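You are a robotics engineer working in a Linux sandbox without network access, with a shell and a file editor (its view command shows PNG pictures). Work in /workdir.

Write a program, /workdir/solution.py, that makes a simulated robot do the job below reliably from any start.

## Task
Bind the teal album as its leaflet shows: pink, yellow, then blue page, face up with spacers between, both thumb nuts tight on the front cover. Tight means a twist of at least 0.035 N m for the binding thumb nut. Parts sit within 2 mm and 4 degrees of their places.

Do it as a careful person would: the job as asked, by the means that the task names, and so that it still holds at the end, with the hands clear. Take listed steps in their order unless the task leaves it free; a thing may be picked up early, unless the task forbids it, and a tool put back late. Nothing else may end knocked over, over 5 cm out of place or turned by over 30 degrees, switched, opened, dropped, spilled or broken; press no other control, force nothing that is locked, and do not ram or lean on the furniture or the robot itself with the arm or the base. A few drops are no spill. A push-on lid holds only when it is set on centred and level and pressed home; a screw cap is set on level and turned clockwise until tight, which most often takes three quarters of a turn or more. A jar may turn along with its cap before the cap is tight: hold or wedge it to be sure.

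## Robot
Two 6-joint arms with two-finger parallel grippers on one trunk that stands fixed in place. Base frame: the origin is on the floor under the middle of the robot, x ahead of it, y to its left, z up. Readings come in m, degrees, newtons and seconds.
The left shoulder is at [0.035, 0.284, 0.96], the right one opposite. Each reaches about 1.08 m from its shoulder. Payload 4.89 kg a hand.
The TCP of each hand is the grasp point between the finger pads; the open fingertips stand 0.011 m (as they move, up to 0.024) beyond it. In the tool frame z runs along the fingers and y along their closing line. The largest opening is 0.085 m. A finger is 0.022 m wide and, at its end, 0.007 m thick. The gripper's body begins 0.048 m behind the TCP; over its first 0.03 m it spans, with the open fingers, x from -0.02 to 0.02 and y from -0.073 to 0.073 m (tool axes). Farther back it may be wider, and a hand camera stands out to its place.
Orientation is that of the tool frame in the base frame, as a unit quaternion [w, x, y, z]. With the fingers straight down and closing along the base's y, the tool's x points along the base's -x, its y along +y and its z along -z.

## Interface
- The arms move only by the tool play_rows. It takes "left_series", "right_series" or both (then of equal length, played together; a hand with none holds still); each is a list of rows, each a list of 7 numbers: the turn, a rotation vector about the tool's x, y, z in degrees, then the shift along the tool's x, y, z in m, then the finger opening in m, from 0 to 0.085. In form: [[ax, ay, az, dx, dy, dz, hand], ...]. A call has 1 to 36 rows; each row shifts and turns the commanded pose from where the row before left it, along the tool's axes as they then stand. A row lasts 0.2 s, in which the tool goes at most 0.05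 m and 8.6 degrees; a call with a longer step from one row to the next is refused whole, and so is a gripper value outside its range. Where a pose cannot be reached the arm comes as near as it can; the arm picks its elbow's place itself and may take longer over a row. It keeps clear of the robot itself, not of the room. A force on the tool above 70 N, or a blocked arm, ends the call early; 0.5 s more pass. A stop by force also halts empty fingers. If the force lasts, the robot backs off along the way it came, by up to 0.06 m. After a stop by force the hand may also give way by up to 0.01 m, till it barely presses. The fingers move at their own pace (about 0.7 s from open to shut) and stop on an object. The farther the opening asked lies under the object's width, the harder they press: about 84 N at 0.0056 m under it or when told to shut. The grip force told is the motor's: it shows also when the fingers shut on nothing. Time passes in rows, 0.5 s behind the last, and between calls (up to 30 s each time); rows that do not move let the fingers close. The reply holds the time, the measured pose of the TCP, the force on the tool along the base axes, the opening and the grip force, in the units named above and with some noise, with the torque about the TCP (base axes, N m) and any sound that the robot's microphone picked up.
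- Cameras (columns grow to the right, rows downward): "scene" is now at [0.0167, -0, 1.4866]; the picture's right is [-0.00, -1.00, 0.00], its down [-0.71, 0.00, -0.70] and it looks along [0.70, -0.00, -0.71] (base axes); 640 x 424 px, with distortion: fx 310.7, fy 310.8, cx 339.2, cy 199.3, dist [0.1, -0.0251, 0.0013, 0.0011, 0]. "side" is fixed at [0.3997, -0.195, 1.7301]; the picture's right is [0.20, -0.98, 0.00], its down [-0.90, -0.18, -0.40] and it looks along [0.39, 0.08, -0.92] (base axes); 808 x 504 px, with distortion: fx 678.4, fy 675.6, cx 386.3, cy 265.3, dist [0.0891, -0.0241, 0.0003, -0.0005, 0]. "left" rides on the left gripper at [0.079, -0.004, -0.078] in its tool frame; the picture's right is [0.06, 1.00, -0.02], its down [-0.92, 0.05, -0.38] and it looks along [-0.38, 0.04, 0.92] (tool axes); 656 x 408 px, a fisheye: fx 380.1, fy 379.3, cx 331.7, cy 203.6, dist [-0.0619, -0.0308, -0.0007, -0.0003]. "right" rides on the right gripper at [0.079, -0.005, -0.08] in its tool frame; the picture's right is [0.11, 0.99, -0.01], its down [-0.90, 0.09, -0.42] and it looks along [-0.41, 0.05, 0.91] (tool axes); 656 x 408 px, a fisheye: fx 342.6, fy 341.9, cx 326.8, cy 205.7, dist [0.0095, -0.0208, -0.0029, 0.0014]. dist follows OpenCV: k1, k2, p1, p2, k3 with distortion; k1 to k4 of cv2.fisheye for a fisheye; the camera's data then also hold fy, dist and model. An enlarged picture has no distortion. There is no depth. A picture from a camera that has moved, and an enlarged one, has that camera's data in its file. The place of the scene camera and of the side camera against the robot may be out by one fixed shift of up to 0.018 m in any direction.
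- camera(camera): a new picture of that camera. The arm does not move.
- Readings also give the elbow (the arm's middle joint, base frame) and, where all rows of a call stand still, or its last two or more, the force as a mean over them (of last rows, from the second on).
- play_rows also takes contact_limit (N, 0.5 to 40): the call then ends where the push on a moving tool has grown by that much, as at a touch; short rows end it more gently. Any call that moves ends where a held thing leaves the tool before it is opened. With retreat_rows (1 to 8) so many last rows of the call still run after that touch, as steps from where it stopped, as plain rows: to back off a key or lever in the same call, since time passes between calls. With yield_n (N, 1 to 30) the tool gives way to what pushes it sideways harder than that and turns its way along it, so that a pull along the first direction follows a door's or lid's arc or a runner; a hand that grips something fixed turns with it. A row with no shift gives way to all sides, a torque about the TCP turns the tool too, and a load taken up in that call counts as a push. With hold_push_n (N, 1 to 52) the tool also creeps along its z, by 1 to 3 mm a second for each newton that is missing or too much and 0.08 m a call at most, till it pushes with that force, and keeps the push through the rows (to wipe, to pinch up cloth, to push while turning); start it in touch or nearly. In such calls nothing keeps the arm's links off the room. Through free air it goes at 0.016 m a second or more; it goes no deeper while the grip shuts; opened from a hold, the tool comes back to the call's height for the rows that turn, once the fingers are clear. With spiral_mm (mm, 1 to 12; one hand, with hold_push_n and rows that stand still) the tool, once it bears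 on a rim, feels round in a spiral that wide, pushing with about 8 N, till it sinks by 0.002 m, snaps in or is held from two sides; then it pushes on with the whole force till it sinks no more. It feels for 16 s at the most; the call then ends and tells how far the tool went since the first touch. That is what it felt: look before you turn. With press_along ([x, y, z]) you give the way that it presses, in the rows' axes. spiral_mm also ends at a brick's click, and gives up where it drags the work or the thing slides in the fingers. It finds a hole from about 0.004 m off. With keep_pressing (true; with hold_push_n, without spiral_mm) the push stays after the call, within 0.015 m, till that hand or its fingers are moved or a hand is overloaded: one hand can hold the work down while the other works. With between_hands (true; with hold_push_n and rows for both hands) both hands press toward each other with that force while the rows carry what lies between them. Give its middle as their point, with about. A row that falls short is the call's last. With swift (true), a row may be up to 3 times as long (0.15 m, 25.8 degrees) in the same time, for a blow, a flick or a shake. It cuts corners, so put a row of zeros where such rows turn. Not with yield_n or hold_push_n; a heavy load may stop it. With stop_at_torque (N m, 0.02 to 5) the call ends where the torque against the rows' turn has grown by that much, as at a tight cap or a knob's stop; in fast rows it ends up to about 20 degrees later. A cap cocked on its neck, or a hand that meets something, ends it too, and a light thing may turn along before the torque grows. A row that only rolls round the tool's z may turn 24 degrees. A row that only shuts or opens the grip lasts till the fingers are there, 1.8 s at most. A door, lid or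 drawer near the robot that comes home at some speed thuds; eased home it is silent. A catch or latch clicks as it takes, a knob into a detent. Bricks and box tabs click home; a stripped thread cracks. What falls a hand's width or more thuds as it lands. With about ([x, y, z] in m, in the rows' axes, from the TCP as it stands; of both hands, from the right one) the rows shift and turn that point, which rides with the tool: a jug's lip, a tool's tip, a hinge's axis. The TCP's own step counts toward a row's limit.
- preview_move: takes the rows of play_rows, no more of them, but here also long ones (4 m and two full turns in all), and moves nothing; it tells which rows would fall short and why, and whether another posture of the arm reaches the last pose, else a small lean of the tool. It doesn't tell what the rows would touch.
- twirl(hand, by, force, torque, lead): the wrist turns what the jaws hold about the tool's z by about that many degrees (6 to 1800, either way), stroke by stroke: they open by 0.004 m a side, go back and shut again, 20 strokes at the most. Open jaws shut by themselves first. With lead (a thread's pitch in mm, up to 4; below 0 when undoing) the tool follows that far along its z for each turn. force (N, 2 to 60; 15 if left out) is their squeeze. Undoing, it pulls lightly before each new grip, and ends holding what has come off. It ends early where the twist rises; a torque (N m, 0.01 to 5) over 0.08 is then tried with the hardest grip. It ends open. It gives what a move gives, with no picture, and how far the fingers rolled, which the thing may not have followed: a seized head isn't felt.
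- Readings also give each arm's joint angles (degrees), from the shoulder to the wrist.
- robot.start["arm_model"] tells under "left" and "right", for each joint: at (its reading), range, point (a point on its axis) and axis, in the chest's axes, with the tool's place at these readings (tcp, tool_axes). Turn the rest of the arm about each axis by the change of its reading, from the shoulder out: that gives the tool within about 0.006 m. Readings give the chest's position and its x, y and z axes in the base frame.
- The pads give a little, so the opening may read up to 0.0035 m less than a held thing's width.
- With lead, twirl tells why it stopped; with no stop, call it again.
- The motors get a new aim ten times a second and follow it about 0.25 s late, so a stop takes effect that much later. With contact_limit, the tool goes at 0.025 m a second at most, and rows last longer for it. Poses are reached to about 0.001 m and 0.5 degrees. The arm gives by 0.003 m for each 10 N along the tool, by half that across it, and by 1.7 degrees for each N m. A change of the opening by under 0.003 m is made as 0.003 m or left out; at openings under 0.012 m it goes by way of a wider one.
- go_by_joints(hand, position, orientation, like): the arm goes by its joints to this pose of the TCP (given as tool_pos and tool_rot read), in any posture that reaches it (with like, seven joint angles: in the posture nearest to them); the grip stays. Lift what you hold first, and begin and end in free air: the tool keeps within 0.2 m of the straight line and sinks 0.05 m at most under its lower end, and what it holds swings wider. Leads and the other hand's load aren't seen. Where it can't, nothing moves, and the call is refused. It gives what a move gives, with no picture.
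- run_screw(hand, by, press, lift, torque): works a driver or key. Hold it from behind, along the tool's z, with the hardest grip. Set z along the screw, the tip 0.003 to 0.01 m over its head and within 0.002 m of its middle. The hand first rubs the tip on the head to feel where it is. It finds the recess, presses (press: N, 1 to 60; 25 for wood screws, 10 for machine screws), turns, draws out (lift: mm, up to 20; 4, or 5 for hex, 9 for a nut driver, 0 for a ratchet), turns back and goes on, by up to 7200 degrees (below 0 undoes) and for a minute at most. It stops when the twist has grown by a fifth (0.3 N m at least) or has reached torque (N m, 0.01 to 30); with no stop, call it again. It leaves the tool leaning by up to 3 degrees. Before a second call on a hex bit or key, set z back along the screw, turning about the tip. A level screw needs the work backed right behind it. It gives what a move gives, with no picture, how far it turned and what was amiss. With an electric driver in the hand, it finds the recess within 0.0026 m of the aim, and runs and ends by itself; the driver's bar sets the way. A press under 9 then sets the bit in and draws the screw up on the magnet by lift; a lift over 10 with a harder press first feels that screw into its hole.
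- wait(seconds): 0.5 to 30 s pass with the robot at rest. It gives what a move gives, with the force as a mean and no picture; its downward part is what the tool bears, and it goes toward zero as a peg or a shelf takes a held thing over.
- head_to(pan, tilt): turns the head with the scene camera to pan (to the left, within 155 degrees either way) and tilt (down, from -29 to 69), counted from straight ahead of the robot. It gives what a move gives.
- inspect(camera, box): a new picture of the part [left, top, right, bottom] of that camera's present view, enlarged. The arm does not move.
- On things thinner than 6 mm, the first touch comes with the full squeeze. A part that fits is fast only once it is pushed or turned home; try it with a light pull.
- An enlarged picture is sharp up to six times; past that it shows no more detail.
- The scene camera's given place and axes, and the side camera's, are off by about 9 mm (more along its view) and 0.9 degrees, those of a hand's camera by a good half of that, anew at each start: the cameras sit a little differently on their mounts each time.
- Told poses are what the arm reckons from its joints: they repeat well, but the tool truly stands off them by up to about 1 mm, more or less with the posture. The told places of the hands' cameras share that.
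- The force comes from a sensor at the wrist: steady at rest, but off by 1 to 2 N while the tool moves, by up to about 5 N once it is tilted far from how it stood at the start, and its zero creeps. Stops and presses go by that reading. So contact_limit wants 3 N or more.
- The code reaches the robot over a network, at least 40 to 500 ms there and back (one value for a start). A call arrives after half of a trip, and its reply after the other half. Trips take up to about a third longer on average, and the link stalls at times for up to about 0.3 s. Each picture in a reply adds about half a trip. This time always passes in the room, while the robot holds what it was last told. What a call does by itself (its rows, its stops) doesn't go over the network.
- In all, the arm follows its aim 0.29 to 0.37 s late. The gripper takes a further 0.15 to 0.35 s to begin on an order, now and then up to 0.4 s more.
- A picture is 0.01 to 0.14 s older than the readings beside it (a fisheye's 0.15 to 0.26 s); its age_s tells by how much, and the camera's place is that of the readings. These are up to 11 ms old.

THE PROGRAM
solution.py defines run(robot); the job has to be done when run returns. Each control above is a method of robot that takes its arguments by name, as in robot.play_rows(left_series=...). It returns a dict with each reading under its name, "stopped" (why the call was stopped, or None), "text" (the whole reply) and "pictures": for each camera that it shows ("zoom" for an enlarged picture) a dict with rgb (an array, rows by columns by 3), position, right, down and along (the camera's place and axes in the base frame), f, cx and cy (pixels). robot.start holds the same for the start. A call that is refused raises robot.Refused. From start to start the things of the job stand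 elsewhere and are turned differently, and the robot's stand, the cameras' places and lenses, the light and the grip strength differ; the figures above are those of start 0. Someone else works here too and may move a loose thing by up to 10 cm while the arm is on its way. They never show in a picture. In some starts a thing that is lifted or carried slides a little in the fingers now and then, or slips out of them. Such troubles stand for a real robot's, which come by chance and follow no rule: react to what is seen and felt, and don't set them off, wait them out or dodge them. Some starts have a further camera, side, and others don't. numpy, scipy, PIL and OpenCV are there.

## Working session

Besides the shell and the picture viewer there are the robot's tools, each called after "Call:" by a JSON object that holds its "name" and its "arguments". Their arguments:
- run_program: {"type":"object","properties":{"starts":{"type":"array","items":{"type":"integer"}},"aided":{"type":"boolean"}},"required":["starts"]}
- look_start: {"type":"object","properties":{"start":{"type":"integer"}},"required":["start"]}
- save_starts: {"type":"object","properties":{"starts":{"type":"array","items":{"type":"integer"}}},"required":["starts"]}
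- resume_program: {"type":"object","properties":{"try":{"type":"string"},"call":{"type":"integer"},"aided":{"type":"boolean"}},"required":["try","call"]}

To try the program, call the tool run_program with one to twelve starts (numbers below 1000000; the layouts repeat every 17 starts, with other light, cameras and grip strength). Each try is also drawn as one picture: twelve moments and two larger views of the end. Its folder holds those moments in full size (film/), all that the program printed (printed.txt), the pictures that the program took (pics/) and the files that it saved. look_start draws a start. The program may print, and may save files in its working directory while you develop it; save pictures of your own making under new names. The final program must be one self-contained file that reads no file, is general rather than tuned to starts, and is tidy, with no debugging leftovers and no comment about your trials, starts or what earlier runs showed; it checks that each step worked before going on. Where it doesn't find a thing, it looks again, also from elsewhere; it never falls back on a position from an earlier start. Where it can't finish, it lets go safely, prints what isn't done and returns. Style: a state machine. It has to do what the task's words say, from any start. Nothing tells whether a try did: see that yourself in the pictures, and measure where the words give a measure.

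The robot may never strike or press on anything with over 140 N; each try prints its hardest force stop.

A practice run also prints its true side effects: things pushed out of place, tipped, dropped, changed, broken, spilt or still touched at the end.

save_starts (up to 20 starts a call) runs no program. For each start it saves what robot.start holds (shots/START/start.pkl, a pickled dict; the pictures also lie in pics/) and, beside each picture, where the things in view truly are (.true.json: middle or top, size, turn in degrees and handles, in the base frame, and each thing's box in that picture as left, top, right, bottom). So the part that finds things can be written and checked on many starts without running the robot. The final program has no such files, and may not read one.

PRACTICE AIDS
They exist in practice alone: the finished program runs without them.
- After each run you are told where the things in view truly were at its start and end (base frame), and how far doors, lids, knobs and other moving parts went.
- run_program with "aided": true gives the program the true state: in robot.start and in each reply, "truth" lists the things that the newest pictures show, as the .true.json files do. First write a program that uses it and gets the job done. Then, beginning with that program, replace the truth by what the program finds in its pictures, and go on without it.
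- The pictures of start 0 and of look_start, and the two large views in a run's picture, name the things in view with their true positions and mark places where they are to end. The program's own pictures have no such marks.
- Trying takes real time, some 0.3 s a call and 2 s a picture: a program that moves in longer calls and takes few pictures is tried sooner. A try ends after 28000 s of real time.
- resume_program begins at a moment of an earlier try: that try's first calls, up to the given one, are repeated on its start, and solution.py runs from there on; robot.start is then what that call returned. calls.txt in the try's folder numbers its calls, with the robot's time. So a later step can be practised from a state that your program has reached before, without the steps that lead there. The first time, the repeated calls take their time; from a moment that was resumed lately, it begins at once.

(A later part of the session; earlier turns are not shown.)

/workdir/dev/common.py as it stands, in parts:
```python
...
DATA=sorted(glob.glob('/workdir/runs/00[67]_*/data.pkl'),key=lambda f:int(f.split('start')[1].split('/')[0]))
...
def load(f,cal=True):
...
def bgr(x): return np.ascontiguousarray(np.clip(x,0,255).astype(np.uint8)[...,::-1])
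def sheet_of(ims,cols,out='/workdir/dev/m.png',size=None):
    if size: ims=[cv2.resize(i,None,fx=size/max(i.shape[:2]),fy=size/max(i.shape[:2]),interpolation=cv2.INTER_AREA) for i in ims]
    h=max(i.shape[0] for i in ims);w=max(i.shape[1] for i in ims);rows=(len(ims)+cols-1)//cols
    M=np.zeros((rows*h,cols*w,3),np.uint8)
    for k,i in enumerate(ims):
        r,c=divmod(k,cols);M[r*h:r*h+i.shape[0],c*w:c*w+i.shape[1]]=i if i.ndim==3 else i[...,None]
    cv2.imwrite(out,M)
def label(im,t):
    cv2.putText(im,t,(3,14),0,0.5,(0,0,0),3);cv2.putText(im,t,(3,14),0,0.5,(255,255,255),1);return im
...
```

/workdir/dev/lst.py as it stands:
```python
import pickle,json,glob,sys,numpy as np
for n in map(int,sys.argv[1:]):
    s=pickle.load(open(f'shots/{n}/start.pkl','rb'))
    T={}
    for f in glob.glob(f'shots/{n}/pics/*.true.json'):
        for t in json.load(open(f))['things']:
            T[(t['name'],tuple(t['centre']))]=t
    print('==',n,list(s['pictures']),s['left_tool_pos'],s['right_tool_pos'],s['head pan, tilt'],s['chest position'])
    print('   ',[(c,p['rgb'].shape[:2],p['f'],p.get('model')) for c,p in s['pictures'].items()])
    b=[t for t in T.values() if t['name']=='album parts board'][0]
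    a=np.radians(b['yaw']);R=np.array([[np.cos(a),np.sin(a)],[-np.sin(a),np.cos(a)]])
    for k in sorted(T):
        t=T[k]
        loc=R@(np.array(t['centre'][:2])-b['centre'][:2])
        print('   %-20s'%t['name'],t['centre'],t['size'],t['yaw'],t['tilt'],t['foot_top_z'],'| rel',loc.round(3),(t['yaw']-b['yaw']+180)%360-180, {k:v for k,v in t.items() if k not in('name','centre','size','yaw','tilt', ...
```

```bash
cd /workdir && cat src/35_calib.py src/50_arm.py dev/collect1.py dev/common.py dev/det.py
```

```text
# ---------------------------------------------------------------- hand camera calibration

def teal_mask(rgb):
    r, g, b = np.moveaxis(cv2.GaussianBlur(rgb, (0, 0), 0.8), -1, 0)
    return (g - r > 0.25 * g + 8) & (b < 1.33 * g) & (b > 0.75 * g)


def blobs(mask, least_area):
    """Outer contours of a mask, largest first."""
    contours, _ = cv2.findContours(mask.astype(np.uint8), cv2.RETR_EXTERNAL, cv2.CHAIN_APPROX_NONE)
    contours = sorted(contours, key=cv2.contourArea, reverse=True)
    return [c[:, 0] for c in contours if cv2.contourArea(c) >= least_area]


def enclosing_rectangle(points):
    """The level frame (x along the longer side) and the size of the smallest rectangle round points."""
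    (x, y), (a, b), angle = cv2.minAreaRect((points[:, :2] * 1000).astype(np.float32))
    frame = Pose(turn(UP, angle if a > b else angle + 90), (x / 1000, y / 1000, points[0, 2]))
    return frame, np.array([max(a, b), min(a, b)]) / 1000


def cover_dots(view, near):
    """The frame and size of the teal cover nearest to `near`, and the pixels of its white dots."""
    found = []
    for contour in blobs(teal_mask(view.rgb), (0.07 / view.pixel_size(near.p)) ** 2):
        frame, size = enclosing_rectangle(view.on_level(contour, near.p[2]))
        if contour.min() > 0 and np.all(contour.max(0) < view.size - 1) and 1.2 < size[0] / size[1] < 1.45:
            found.append((frame, size))
    if not found:
        return None
    frame, size = min(found, key=lambda f: norm(f[0].p - near.p))
    if frame.R[:, 0] @ near.R[:, 0] < 0:
        frame = frame @ HALF_TURN
    step = size[0] / 500
    plan = Plan(view, frame, size / 2 - 0.003, step)
    red = cv2.GaussianBlur(plan.rgb[..., 0], (0, 0), 1.0)
    bright = cv2.morphologyEx(red, cv2.MORPH_TOPHAT, np.ones((17, 17), np.uint8))
    teal = teal_mask(plan.rgb)
    _, labels, stats, centres = cv2.connectedComponentsWithStats((bright > 0.4 * np.percentile(bright, 99.5)).astype(np.uint8))
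    ring = 10 * np.array([level(a)[:2] for a in range(0, 360, 30)])
    dots = []
    for centre, (_, _, w, h, area) in zip(centres[1:], stats[1:]):
        around = np.round(centre + ring).astype(int)
        if (12 < area < 130 and abs(w - h) < 3 and around.min() >= 0 and np.all(around.max(0) <= 2 * plan.half)
                and teal[around[:, 1], around[:, 0]].all()):
            dots.append(centre)
    if len(dots) < 30:
        return None
    return frame, size, view.project(plan.points(dots))


def colour_cast(view, frame, size):
    """The tint that this camera gives to the slate-grey mat round a cover."""
    colours, seen = view.sample(frame([Edges.rectangle(-0.6 * size[0], 0.6 * size[0], 1.25 * size[1]).points]))
    tint = np.median(colours[seen] / (colours[seen].mean(-1, keepdims=True) + 1), 0) / MAT_TINT
    return tint / tint.mean()


def solve_camera_error(sightings):
    """How a hand camera truly sits on its bracket, from one cover's dots seen from several poses.

    Takes (view, frame, size, dot pixels) tuples. Returns the correction of the told camera pose,
    the cover's height and how far the views disagree (m)."""
    marks, names = np.empty((0, 2)), []
    for view, frame, size, pixels in sightings:
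        places = frame.inverse()(view.on_level(pixels, frame.p[2]))[:, :2] / size * (0.128, 0.097)
        gaps, name = cKDTree(marks).query(places)
        fresh = gaps > 0.003
        name[fresh] = len(marks) + np.arange(fresh.sum())
        marks = np.vstack([marks, places[fresh]])
        names.append(name)
    name = np.concatenate(names)
    counts = np.bincount(name)[:, None]
    rays = [view.rays(pixels) @ view.pose.R for view, _, _, pixels in sightings]
    middle = sightings[0][1].p

    def scatter(x, jitter):
        error, normal = Pose.from_vector(x[:6]), np.array([x[7], x[8], 1.0])
        hits = []
        for (view, *_), local, shake in zip(sightings, rays, jitter):
            camera = view.told @ Pose.from_vector(shake) @ error
            ways = local @ camera.R.T
            hits.append(camera.p + ways * ((middle + x[6] * UP - camera.p) @ normal / (ways @ normal))[:, None])
        hits = np.vstack(hits)[:, :2]
        means = np.column_stack([np.bincount(name, hits[:, k]) for k in (0, 1)]) / counts
        return hits - means[name]

    spread = np.array([0.02] * 3 + [0.01] * 3 + [0.1, 0.002, 0.002])
    shake_spread = np.tile([0.0002] * 3 + [0.0001] * 3, len(sightings))
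    still = np.zeros((len(sightings), 6))
    rough = least_squares(lambda x: np.r_[scatter(x * spread, still).ravel() / 0.0005, x], np.zeros(9)).x

    def misfit(x):
        gaps = scatter(x[:9] * spread, (x[9:] * shake_spread).reshape(-1, 6)).ravel() / 0.0001
        return np.r_[gaps / (1 + gaps ** 2) ** 0.25, x]

    x = least_squares(misfit, np.r_[rough, still.ravel()], max_nfev=25).x[:9] * spread
    gaps = norm(scatter(x, still))
    worst = max(np.median(part) for part in np.split(gaps, np.cumsum([len(n) for n in names])[:-1]))
    return Pose.from_vector(x[:6]), middle[2] + x[6], worst


# ---------------------------------------------------------------- arms

def fingertip_reach(width):
    """How far the fingertips stand beyond the TCP at this opening."""
    return float(np.interp(width, [0, 0.017, 0.03, 0.045, 0.06, 0.085],
                           [0.0238, 0.0238, 0.0231, 0.0213, 0.0186, 0.0107]))


def finger_hulls(width):
    """Convex point sets in the tool frame that enclose the fingers and their links."""
    tip, inner = fingertip_reach(width), width / 2
    pad = box_corners((-0.012, inner - 0.001, tip - 0.04), (0.012, inner + 0.009, tip + 0.001))
    back = np.vstack([box_corners((-0.009, inner, tip - 0.04), (0.009, inner + 0.015, tip - 0.017)),
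                      box_corners((-0.015, inner, tip - 0.06), (0.015, inner + 0.024, tip - 0.036))])
    links = np.vstack([box_corners((-0.021, inner + 0.001, tip - 0.06), (0.021, inner + 0.034, tip - 0.037)),
                       box_corners((-0.021, 0.003, -0.085), (0.021, 0.07, -0.07))])
    return [hull * (1, side, 1) for hull in (pad, back, links) for side in (1, -1)]


class Arm:
    """One arm with its gripper and hand camera."""

    def __init__(self, robot, side):
        self.robot, self.side = robot, side
        self._read(robot.start)
        self.aim = self.pose
        self.opening = min(self.width, MAX_OPENING)
        self.lens = View(robot.start["pictures"].get(side) or robot.camera(camera=side)["pictures"][side])
        self._mounts = [self.pose.inverse() @ self.lens.told]
        self.camera_told = self._mounts[0]
        self.camera_error = Pose()
        self.colour_cast = np.ones(3)
        self.calibrated = False
        self._measure_links(robot.start["arm_model"][side], robot.start["chest position"])

    def _measure_links(self, model, chest):
        pan, shoulder, _, elbow, wrist, bend, _ = np.array(model["point"]) + chest
        across, along = unit(model["axis"][1]), np.array(model["tool_axes"][2])
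        tcp = np.array(model["tcp"]) + chest
        self.base = pan
        self.hand_length = (tcp - bend) @ along
        centre = tcp - self.hand_length * along
        self.side_offset = (centre - pan) @ across
        self.wrist_length = norm(centre - bend)
        self.upper_arm = norm(np.cross(elbow - shoulder, across))
        self.forearm = norm(np.cross(wrist - elbow, across))
        self.roll_limit = model["range"][6][1] - 3

    def _read(self, reply):
        w, x, y, z = reply[self.side + "_tool_rot"]
        self.pose = Pose(Rotation.from_quat([x, y, z, w]).as_matrix(), reply[self.side + "_tool_pos"])
        self.width = reply[self.side + "_gripper_width"]
        self.force = np.array(reply[self.side + "_ft_force"])
        self.torque = np.array(reply[self.side + "_wrist_torque"])
        self.reply = reply

    @property
    def camera(self):
        """The hand camera in the tool frame."""
        return self.camera_told @ self.camera_error

    # -- reach

    def _wrist(self, p, along):
        """The wrist's centre, the axis of its bend and the forearm's end for a tool at p."""
        centre = p - self.hand_length * along
        out = centre - self.base
        lean = np.degrees(np.arcsin(np.clip(self.side_offset / norm(out[:2]), -1, 1)))
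        across = level(bearing(out) - lean + 90)
        bend = unit(np.cross(along, across))
        return centre, bend, centre - self.wrist_length * bend - self.side_offset * across

    def roll(self, pose):
        """The last joint's angle at this pose, counted about the tool's z."""
        _, bend, _ = self._wrist(pose.p, pose.R[:, 2])
        return -bearing(pose.R.T @ -bend)

    def with_roll(self, p, along, roll):
        _, bend, _ = self._wrist(p, along)
        return Pose(np.column_stack([-bend, np.cross(along, -bend), along]) @ turn(UP, roll), p)

    def reaches(self, pose):
        _, _, end = self._wrist(pose.p, pose.R[:, 2])
        out = end - self.base
        return (norm(out[:2]) > 0.17 and 0.22 < norm(out) < self.upper_arm + self.forearm - 0.006
                and abs(self.roll(pose)) < self.roll_limit)

    def body(self, pose):
        """Spheres (centres, radii) round the hand, its camera and the wrist."""
        centre, bend, end = self._wrist(pose.p, pose.R[:, 2])
        hand = pose([self.camera_told.p + (0.004, 0, -0.012), (0, 0.04, -0.05), (0, -0.04, -0.05), (0, 0, -0.12)])
        wrist = [centre, centre - self.wrist_length * bend, end]
        return np.vstack([hand, wrist]), np.array([0.032, 0.025, 0.025, 0.045, 0.065, 0.065, 0.07])

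    # -- motion

    def play(self, poses, rest=0, **options):
        """Run through these poses, a row each. Returns why the arm stopped early, or None."""
        poses = list(poses)
        poses += [poses[-1] if poses else self.aim] * rest
        for first in range(0, len(poses), MAX_ROWS):
            rows, last = [], self.aim
            for pose in poses[first:first + MAX_ROWS]:
                step = last.inverse() @ pose
                rows.append([*Rotation.from_matrix(step.R).as_rotvec(degrees=True).tolist(),
                             *step.p.tolist(), float(self.opening)])
                last = pose
            self._read(self.robot.play_rows(**{self.side + "_series": rows}, **options))
            stopped = self.reply["stopped"]
            if stopped or norm(self.pose.p - last.p) > 0.005:
                self._resume_from(self.aim, last)
                return stopped or "fell short"
            self.aim = last
        return None

    def _resume_from(self, start, end):
        """After an early stop the commanded pose lies on the way, as far along as the tool got."""
        way = end.p - start.p
        on_way = start.p + way * ((self.pose.p - start.p) @ way) / max(way @ way, 1e-12)
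        straight = start.angle_to(end) < 0.3 and norm(on_way - self.pose.p) < 0.002
        self.aim = Pose(end.R, on_way) if straight else self.pose

    def path(self, start, end, step=0.04):
        """Poses on a straight line, rolling the way round that the last joint allows."""
        a, b = start.R[:, 2], end.R[:, 2]
        roll_a, roll_b = self.roll(start), self.roll(end)
        count = int(max(norm(end.p - start.p) / step, start.angle_to(end) / 8)) + 1
        while True:
            poses = [self.with_roll(start.p + t * (end.p - start.p), unit(a + t * (b - a)),
                                    roll_a + t * (roll_b - roll_a)) for t in np.linspace(0, 1, count + 1)]
            if all(p.angle_to(q) < 8.4 for p, q in zip(poses, poses[1:])):
                return poses[1:]
            count += 1

    def move(self, *targets, step=0.04, rest=0, **options):
        poses, last = [], self.aim
        for target in targets:
            if norm(target.p - last.p) > 1e-5 or last.angle_to(target) > 1e-3:
                poses += self.path(last, target, step)
                last = target
        return self.play(poses, rest, **options)

    def set_opening(self, opening):
        self.opening = float(np.clip(opening, 0, MAX_OPENING))
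        self.play([], rest=2)

    # -- looking

    def snap(self, box):
        picture = self.robot.inspect(camera=self.side, box=[int(v) for v in box])["pictures"]["zoom"]
        if not self.calibrated:
            self._mounts.append(self.pose.inverse() @ View(picture).told)
            self.camera_told = Pose(Rotation.from_matrix([m.R for m in self._mounts]).mean().as_matrix(),
                                    np.median([m.p for m in self._mounts], 0))
        return View(picture, self)

    def look(self, points, margin=0.0):
        """An enlarged picture that takes in these points, with a margin in metres round them."""
        local = (self.pose @ self.camera).inverse()(np.reshape(points, (-1, 3)))
        depth = np.maximum(local[:, 2:], 0.02)
        flat = np.clip(np.vstack([(local[:, :2] + s * margin) / depth for s in (-1, 1)]), -1.1, 1.1)
        low, high = flat.min(0), flat.max(0)
        middle, half = (low + high) / 2, (high - low).max() / 2
        # The enlargement is always square, so a flat box through its middle asks for all of it.
        ends = self.lens.pixels(np.array([[middle[0] - half, middle[1], 1], [middle[0] + half, middle[1], 1]]))
        left, right = np.clip(ends[:, 0], [0, 24], self.lens.size[0] - np.array([24, 0]))
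        row = np.clip(ends[:, 1].mean(), 12, self.lens.size[1] - 12)
        return self.snap([left, row - 12, max(right + 1, left + 24), row + 12])

    def viewpoint(self, target, distance, heading, slant=15, side_slant=0, raised=5):
        """The tool pose at which the camera sees the target from this bearing, slant and distance,
        `raised` degrees above the middle of its picture."""
        sight = self.camera.R @ turn((1, 0, 0), raised) @ UP
        upright = np.degrees(np.arctan2(-sight[0], sight[2]))
        R = pointing_down(heading) @ turn((1, 0, 0), side_slant) @ turn((0, 1, 0), upright - slant)
        return Pose(R, target - R @ (self.camera.p + distance * sight))

import pickle
def run(robot):
    L=Arm(robot,'left');A=Arm(robot,'right')
    out=[];T={}
    def note(r):
        for t in r.get('truth') or []: T[(t['name'],tuple(np.round(t['centre'],2)))]=t
    note(robot.start)
    insp=robot.inspect
    class Rb:
        def __getattr__(s,k): return getattr(robot,k)
        def inspect(s,**kw):
            r=insp(**kw); note(r); a={'left':L,'right':A}.get(kw['camera'])
            out.append(dict(tag=tag,cam=kw['camera'],box=kw['box'],pic=r['pictures']['zoom'],width=a and a.width,tool=a and (a.pose.R,a.pose.p))); return r
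    rb=Rb();L.robot=A.robot=rb
    def park(a):
        s=np.sign(a.base[1])
        print(a.move(a.aim.at_height(1.12),a.with_roll(np.array([0.36,s*0.62,1.12]),-UP,0)))
    park(L);park(A)
    r=robot.camera(camera='scene');note(r);out.append(dict(tag='scene',cam='scene',pic=r['pictures']['scene']))
    th=lambda n:[t for t in T.values() if n in t['name']]
    b=th('back cover')[0];c=np.array(b['centre']);c[2]=b['foot_top_z'][0];yaw=b['yaw']
    F=Pose(turn(UP,yaw),c)
    for a in (A,L):
        h=bearing(a.base-c)
        ok=True
        for k,(dh,dist,sl,ss) in enumerate([(0,0.3,20,0),(-70,0.21,20,0),(-20,0.2,42,0),(0,0.2,22,20),(0,0.2,22,-20),(20,0.21,8,0),(70,0.21,20,0),(130,0.24,15,0)]):
            p=a.viewpoint(c,dist,h+dh*(1 if a is L else 1),sl,ss,raised=8)
            if not a.reaches(p): print('no reach',a.side,k); continue
            s=a.move(p,rest=2)
            if s: print(a.side,k,s)
            tag=f'cal{k}'; a.look(F(box_corners((-.064,-.049,0),(.064,.049,0.003)).tolist()+[(-.055,.03,.05),(-.055,-.03,.05)]),0.012)
        # posts
        for k,(hd,off) in enumerate([(180,(0.025,0,0.08)),(-90,(-0.09,0,0.08))]):
            p=Pose(pointing_down(yaw+hd),F(off))
            if a.reaches(p):
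                a.opening=0.025 if k==0 else 0.017
                a.move(p.shifted(UP*0.03),p,rest=2);tag=f'posts{k}'
                a.look(F([(-.055,.03,.05),(-.055,-.03,.05)]),0.015)
                if a is A:
                    for y in (-1,1): a.look(F([(-.055,.03*y,.05)]),0.02)
                a.move(p.shifted(UP*0.03))
        a.opening=0.085
        for x in ((0,0.27) if a is A else (-0.27,)):
            t=F((x,-0.024,0))
            for sl in (10,20,30,40):
                p=a.viewpoint(t,0.38,bearing(a.base-t),sl,raised=14)
                if a.reaches(p): break
            else: continue
            a.move(a.aim.at_height(p.p[2]),p,rest=2);tag='survey';a.look(t,0.24)
        # close views
        for t in th('spacer')+th('page')+th('front')+th('nut'):
            q=np.array(t['centre'])
            if (F.inverse()(q)[0]<-0.1)!=(a is L): continue
            for sl in (20,30,40,50):
                p=a.viewpoint(q,0.2,bearing(a.base-q),sl,raised=5)
                if a.reaches(p): break
            else: print('no reach',t['name']);continue
            s=a.move(p,rest=2);tag='close '+t['name'];a.look(q,0.085 if 'album' in t['name'] else 0.06);out[-1]['thing']=t
            if s: print(tag,s)
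        a.move(a.aim.at_height(1.0).shifted(unit((a.base-a.aim.p)*(1,1,0))*0.1))
        park(a)
    pickle.dump(dict(shots=out,truth=list(T.values()),start={k:v for k,v in robot.start.items()},mount={a.side:(a.camera_told.R,a.camera_told.p) for a in (L,A)}),open('data.pkl','wb'))
import glob,pickle,sys,types,time
import numpy as np
np.set_printoptions(suppress=True,linewidth=200,precision=4)
for f in sorted(glob.glob('/workdir/src/*.py')): exec(compile(open(f).read(),f,'exec'))
DATA=sorted(glob.glob('/workdir/runs/00[67]_*/data.pkl'),key=lambda f:int(f.split('start')[1].split('/')[0]))
class FakeRobot:
    def __init__(s,start): s.start=start
def load(f,cal=True):
    d=pickle.load(open(f,'rb')); d['n']=int(f.split('start')[1].split('/')[0])
    d['arms']={s:Arm(FakeRobot(d['start']),s) for s in('left','right')}
    for s,a in d['arms'].items():
        a.camera_told=Pose(*d['mount'][s])
    if cal:
        d['cal']=pickle.load(open(f.replace('data.pkl','cal.pkl'),'rb'))
        for s,c in d['cal'].items(): d['arms'][s].camera_error=Pose(*c['err'])
    d['th']=lambda n:[t for t in d['truth'] if n in t['name']]
    b=d['th']('back cover')[0]; d['F']=Pose(turn(UP,b['yaw']),[*b['centre'][:2],b['foot_top_z'][0]])
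    def views(tag,side=None):
        o=[]
        for s in d['shots']:
            if s['tag'].startswith(tag) and side in(None,s['cam']):
                a=d['arms'].get(s['cam'])
                if a: a.width=s['width']
                v=View(s['pic'],a); v.shot=s; o.append(v)
        return o
    d['views']=views
    if cal:
        for s in d['cal']:
            v=views('cal',s)[1];fr,size,_=cover_dots(v,d['F'].at_height(d['cal'][s]['z']))
            d['arms'][s].colour_cast=colour_cast(v,fr,size)
        d['kit']=Kit(0.128*{3:.9998,5:.9949,7:.9829,9:.9504,11:.9942,12:.9462,13:1.0009,15:.9984,19:.949}[d['n']])
        d['zm']=d['cal']['right']['z']-0.003
    return d
def bgr(x): return np.ascontiguousarray(np.clip(x,0,255).astype(np.uint8)[...,::-1])
def sheet_of(ims,cols,out='/workdir/dev/m.png',size=None):
    if size: ims=[cv2.resize(i,None,fx=size/max(i.shape[:2]),fy=size/max(i.shape[:2]),interpolation=cv2.INTER_AREA) for i in ims]
    h=max(i.shape[0] for i in ims);w=max(i.shape[1] for i in ims);rows=(len(ims)+cols-1)//cols
    M=np.zeros((rows*h,cols*w,3),np.uint8)
    for k,i in enumerate(ims):
        r,c=divmod(k,cols);M[r*h:r*h+i.shape[0],c*w:c*w+i.shape[1]]=i if i.ndim==3 else i[...,None]
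    cv2.imwrite(out,M)
def label(im,t):
    cv2.putText(im,t,(3,14),0,0.5,(0,0,0),3);cv2.putText(im,t,(3,14),0,0.5,(255,255,255),1);return im
def dots(im,px,c=(0,0,255),r=1):
    for p in np.reshape(px,(-1,2)):
        if np.all(np.abs(p)<5000): cv2.circle(im,tuple(np.round(p*16).astype(int)),int(r*16),c,-1,cv2.LINE_AA,4)
    return im
from common import *
ims=[]
def match(d,p):
    t=min(d['truth'],key=lambda t:norm(np.array(t['centre'][:2])-p.middle[:2])+(1 if 'board' in t['name'] else 0))
    e=norm(np.array(t['centre'][:2])-p.middle[:2])
    ok=e<0.01 and p.kind.split()[0] in t['name']
    return '%s%s %.2f e%.0f'%('' if ok else 'FALSE ',p.kind[:3],p.score,e*1e3)
for f in DATA:
    d=load(f);kit=d['kit'];print(d['n'],[a.colour_cast.round(2) for a in d['arms'].values()])
    for v,x in zip(d['views']('survey'),(0,.27,-.27)):
        c=d['F']((x,-0.024,0));c[2]=d['zm'];t=time.time()
        P=find_sheets(v,kit,c+UP*0.0025,0.24)+find_spacers(v,kit,c+UP*0.006,0.24)+find_nuts(v,kit,c+UP*0.0105,0.24)
        print('   ',x,'%.1fs'%(time.time()-t),' | '.join(match(d,p) for p in P))
```

View /workdir/start0/pics/000_side.png

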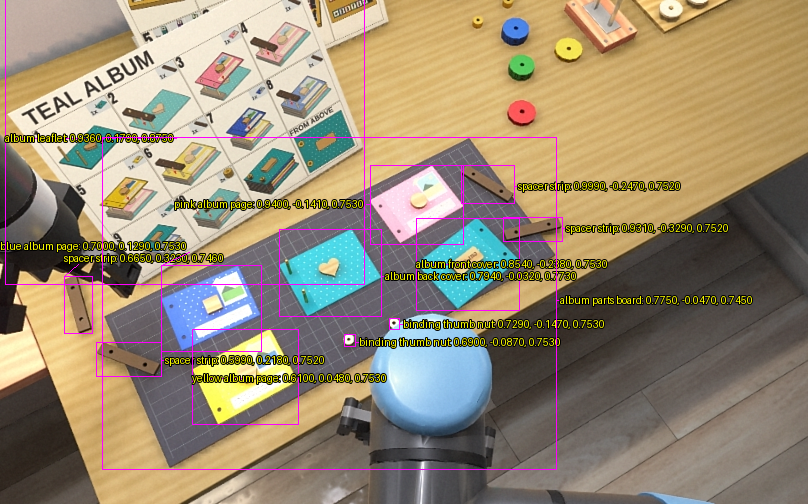

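```bash
cd /workdir && python3 dev/lst.py 0 && cat runs/007_start5/calls.txt | head -20 && ls runs/007_start5 runs && nproc && free -g
```

```text
== 0 ['scene', 'right', 'left', 'side'] [0.6208, 0.1781, 1.0245] [0.5213, -0.206, 1.0217] [0.0, 45.4] [-0.0001, -0.0002, 0.9601]
    [('scene', (424, 640), 310.7, 'radial'), ('right', (408, 656), 342.6, 'fisheye'), ('left', (408, 656), 380.1, 'fisheye'), ('side', (504, 808), 678.4, 'radial')]
   album back cover     [0.794, -0.032, 0.773] [0.128, 0.097, 0.051] -48.0 0 [0.748, 0.799] | rel [0.002 0.024] 0.0 
   album front cover    [0.854, -0.238, 0.753] [0.128, 0.097, 0.011] 141.0 0 [0.748, 0.758] | rel [ 0.195 -0.069] -171.0 
   album leaflet        [0.936, 0.179, 0.875] [0.42, 0.193, 0.265] -41.0 0 [0.742, 1.007] | rel [-0.06   0.271] 7.0 
   album parts board    [0.775, -0.047, 0.745] [0.646, 0.252, 0.006] -48.0 0 [0.742, 0.748] | rel [0. 0.] 0.0 
   binding thumb nut    [0.69, -0.087, 0.753] [0.016, 0.016, 0.011] 24.0 0 [0.748, 0.758] | rel [-0.027 -0.09 ] 72.0 
   binding thumb nut    [0.729, -0.147, 0.753] [0.016, 0.016, 0.011] -25.0 0 [0.748, 0.758] | rel [ 0.044 -0.101] 23.0 
   blue album page      [0.7, 0.129, 0.753] [0.123, 0.091, 0.01] -51.0 0 [0.748, 0.757] | rel [-0.181  0.062] -3.0 
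   pink album page      [0.94, -0.141, 0.753] [0.123, 0.091, 0.01] -45.0 0 [0.748, 0.758] | rel [0.18 0.06] 3.0 
   spacer strip         [0.599, 0.218, 0.752] [0.017, 0.091, 0.008] 171.0 0 [0.748, 0.756] | rel [-0.315  0.047] -141.0 
   spacer strip         [0.665, 0.323, 0.746] [0.017, 0.091, 0.008] -55.0 0 [0.742, 0.75] | rel [-0.349  0.166] -7.0 
   spacer strip         [0.931, -0.329, 0.752] [0.017, 0.091, 0.008] 27.0 0 [0.748, 0.756] | rel [ 0.314 -0.073] 75.0 
   spacer strip         [0.999, -0.247, 0.752] [0.017, 0.091, 0.008] 155.0 0 [0.748, 0.756] | rel [0.299 0.033] -157.0 
   yellow album page    [0.61, 0.048, 0.753] [0.123, 0.091, 0.01] -48.0 0 [0.748, 0.757] | rel [-0.181 -0.059] 0.0 
1 3.9 s play_rows
2 7.9 s play_rows
3 8.2 s camera
4 13.4 s play_rows
5 13.7 s inspect
6 17.0 s play_rows
7 17.2 s inspect
8 20.1 s play_rows
9 20.4 s inspect
10 22.9 s play_rows
11 23.2 s inspect
12 25.9 s play_rows
13 26.1 s inspect
14 29.6 s play_rows
15 29.8 s inspect
16 32.9 s play_rows
17 33.2 s inspect
18 40.1 s play_rows
19 40.4 s inspect
20 40.8 s inspect
runs:
002_start0
003_start0
005_start0
005_start1
006_start3
007_start11
007_start12
007_start13
007_start15
007_start19
007_start5
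007_start7
007_start9

runs/007_start5:
cal.pkl
calls.txt
data.pkl
film
film.png
pics
printed.txt
solution.py
2
               total        used        free      shared  buff/cache   available
Mem:               3           0           3           0           0           3
Swap:              0           0           0
```

```bash
cd /workdir && python3 dev/lst.py 12 2 | cut -c1-150; python3 - <<'E'
import json,glob
f=sorted(glob.glob('/workdir/shots/12/pics/*side*.true.json'))[0]
d=json.load(open(f))
for t in (d if isinstance(d,list) else d.get('things',d)):
    if 'album' in t['name'] and 'leaf' not in t['name'] or 'nut' in t['name']: print(t)
E
```

```text
== 12 ['scene', 'right', 'left', 'side'] [0.5553, -0.0766, 1.0329] [0.446, -0.4865, 1.0146] [-34.6, 47.8] [-0.0002, 0.0002, 0.96]
    [('scene', (424, 640), 308.7, 'radial'), ('right', (408, 656), 363.9, 'fisheye'), ('left', (408, 656), 351.7, 'fisheye'), ('side', (504, 808), 604
   album back cover     [0.624, -0.471, 0.767] [0.122, 0.093, 0.049] -85.0 0 [0.742, 0.791] | rel [0.002 0.025] 0.0 
   album front cover    [0.538, -0.651, 0.747] [0.122, 0.093, 0.01] 106.0 0 [0.742, 0.753] | rel [ 0.174 -0.076] -169.0 
   album parts board    [0.599, -0.471, 0.739] [0.633, 0.262, 0.006] -85.0 0 [0.736, 0.742] | rel [0. 0.] 0.0 
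   binding thumb nut    [0.48, -0.462, 0.747] [0.015, 0.015, 0.01] 33.0 0 [0.742, 0.753] | rel [-0.019 -0.118] 118.0 
   binding thumb nut    [0.493, -0.56, 0.747] [0.015, 0.015, 0.01] -52.0 0 [0.742, 0.753] | rel [ 0.079 -0.113] 33.0 
   blue album page      [0.647, -0.289, 0.747] [0.118, 0.087, 0.009] -88.0 0 [0.742, 0.752] | rel [-0.177  0.064] -3.0 
   pink album page      [0.677, -0.642, 0.747] [0.118, 0.087, 0.009] -82.0 0 [0.742, 0.752] | rel [0.177 0.063] 3.0 
   spacer strip         [0.447, -0.148, 0.744] [0.017, 0.087, 0.007] -170.0 5 [0.736, 0.752] | rel [-0.335 -0.123] -85.0 
   spacer strip         [0.601, -0.783, 0.746] [0.017, 0.087, 0.007] -59.0 0 [0.742, 0.75] | rel [ 0.311 -0.025] 26.0 
   spacer strip         [0.632, -0.194, 0.746] [0.017, 0.087, 0.007] -80.0 0 [0.742, 0.75] | rel [-0.273  0.057] 5.0 
   spacer strip         [0.761, -0.808, 0.74] [0.017, 0.087, 0.007] 84.0 0 [0.736, 0.744] | rel [0.35  0.132] 169.0 
   yellow album page    [0.522, -0.3, 0.747] [0.118, 0.087, 0.009] -85.0 0 [0.742, 0.752] | rel [-0.177 -0.062] 0.0 
== 2 ['scene', 'right', 'left', 'side'] [0.6139, 0.3003, 1.0174] [0.6539, -0.1606, 1.0362] [10.0, 50.3] [-0.0, 0.0, 0.9602]
    [('scene', (424, 640), 314.6, 'radial'), ('right', (408, 656), 336.9, 'fisheye'), ('left', (408, 656), 340.9, 'fisheye'), ('side', (504, 808), 659
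   album back cover     [0.675, 0.129, 0.776] [0.122, 0.093, 0.049] -40.0 0 [0.752, 0.801] | rel [0.002 0.023] 0.0 
   album front cover    [0.743, -0.04, 0.757] [0.122, 0.093, 0.01] 139.0 0 [0.752, 0.762] | rel [ 0.163 -0.063] 179.0 
   album leaflet        [0.853, 0.327, 0.879] [0.42, 0.193, 0.265] -42.0 0 [0.746, 1.011] | rel [0.011 0.289] -2.0 
   album parts board    [0.659, 0.113, 0.749] [0.629, 0.25, 0.006] -40.0 0 [0.746, 0.752] | rel [0. 0.] 0.0 
   binding thumb nut    [0.561, 0.056, 0.757] [0.015, 0.015, 0.01] -69.0 0 [0.752, 0.762] | rel [-0.038 -0.107] -29.0 
   binding thumb nut    [0.607, 0.005, 0.757] [0.015, 0.015, 0.01] 86.0 0 [0.752, 0.762] | rel [ 0.03  -0.116] 126.0 
   blue album page      [0.562, 0.272, 0.756] [0.118, 0.087, 0.009] -43.0 0 [0.752, 0.761] | rel [-0.177  0.059] -3.0 
   pink album page      [0.832, 0.047, 0.756] [0.118, 0.087, 0.009] -37.0 0 [0.752, 0.761] | rel [0.175 0.061] 3.0 
   spacer strip         [0.381, 0.309, 0.753] [0.017, 0.087, 0.007] -128.0 5 [0.746, 0.761] | rel [-0.339 -0.029] -88.0 
   spacer strip         [0.436, 0.42, 0.75] [0.017, 0.087, 0.007] -87.0 0 [0.746, 0.753] | rel [-0.368  0.092] -47.0 
   spacer strip         [0.824, -0.173, 0.755] [0.017, 0.087, 0.007] -125.0 0 [0.752, 0.759] | rel [ 0.31  -0.113] -85.0 
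   spacer strip         [0.876, -0.158, 0.753] [0.017, 0.087, 0.007] -125.0 5 [0.746, 0.761] | rel [ 0.34  -0.068] -85.0 
   yellow album page    [0.485, 0.179, 0.756] [0.118, 0.087, 0.009] -40.0 0 [0.752, 0.761] | rel [-0.176 -0.061] 0.0 
{'name': 'pink album page', 'centre': [0.677, -0.642, 0.747], 'size': [0.118, 0.087, 0.009], 'yaw': -82.0, 'tilt': 0, 'foot_top_z': [0.742, 0.752], 'box': [425, 166, 484, 207]}
{'name': 'yellow album page', 'centre': [0.522, -0.3, 0.747], 'size': [0.118, 0.087, 0.009], 'yaw': -85.0, 'tilt': 0, 'foot_top_z': [0.742, 0.752], 'box': [330, 283, 392, 341]}
{'name': 'blue album page', 'centre': [0.647, -0.289, 0.747], 'size': [0.118, 0.087, 0.009], 'yaw': -88.0, 'tilt': 0, 'foot_top_z': [0.742, 0.752], 'box': [303, 242, 364, 296]}
{'name': 'album front cover', 'centre': [0.538, -0.651, 0.747], 'size': [0.122, 0.093, 0.01], 'yaw': 106.0, 'tilt': 0, 'foot_top_z': [0.742, 0.753], 'box': [486, 208, 518, 258]}
{'name': 'binding thumb nut', 'centre': [0.48, -0.462, 0.747], 'size': [0.015, 0.015, 0.01], 'yaw': 33.0, 'tilt': 0, 'foot_top_z': [0.742, 0.753], 'box': [427, 290, 434, 297]}
{'name': 'binding thumb nut', 'centre': [0.493, -0.56, 0.747], 'size': [0.015, 0.015, 0.01], 'yaw': -52.0, 'tilt': 0, 'foot_top_z': [0.742, 0.753]}
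{'name': 'album parts board', 'centre': [0.599, -0.471, 0.739], 'size': [0.633, 0.262, 0.006], 'yaw': -85.0, 'tilt': 0, 'foot_top_z': [0.736, 0.742], 'box': [268, 144, 548, 370]}
{'name': 'album back cover', 'centre': [0.624, -0.471, 0.767], 'size': [0.122, 0.093, 0.049], 'yaw': -85.0, 'tilt': 0, 'foot_top_z': [0.742, 0.791], 'box': [373, 213, 435, 270]}
```

```bash
cd /workdir/dev && cat > t.py <<'E'
from common import *
ims=[]
for f in DATA:
    d=load(f)
    v=d['views']('scene')[0]
    ims.append(label(bgr(v.rgb),str(d['n'])))
sheet_of(ims,3)
ims=[]
for f in DATA[:4]:
    d=load(f)
    for v in d['views']('survey'):
        im=bgr(v.rgb); cs,_=cv2.findContours(1-v.clear,cv2.RETR_LIST,cv2.CHAIN_APPROX_NONE); cv2.drawContours(im,cs,-1,(0,0,255),1)
        ims.append(label(im,str(d['n'])))
sheet_of(ims,3,out='m2.png',size=560)
E
python3 t.py
```

```text
(no output)
```

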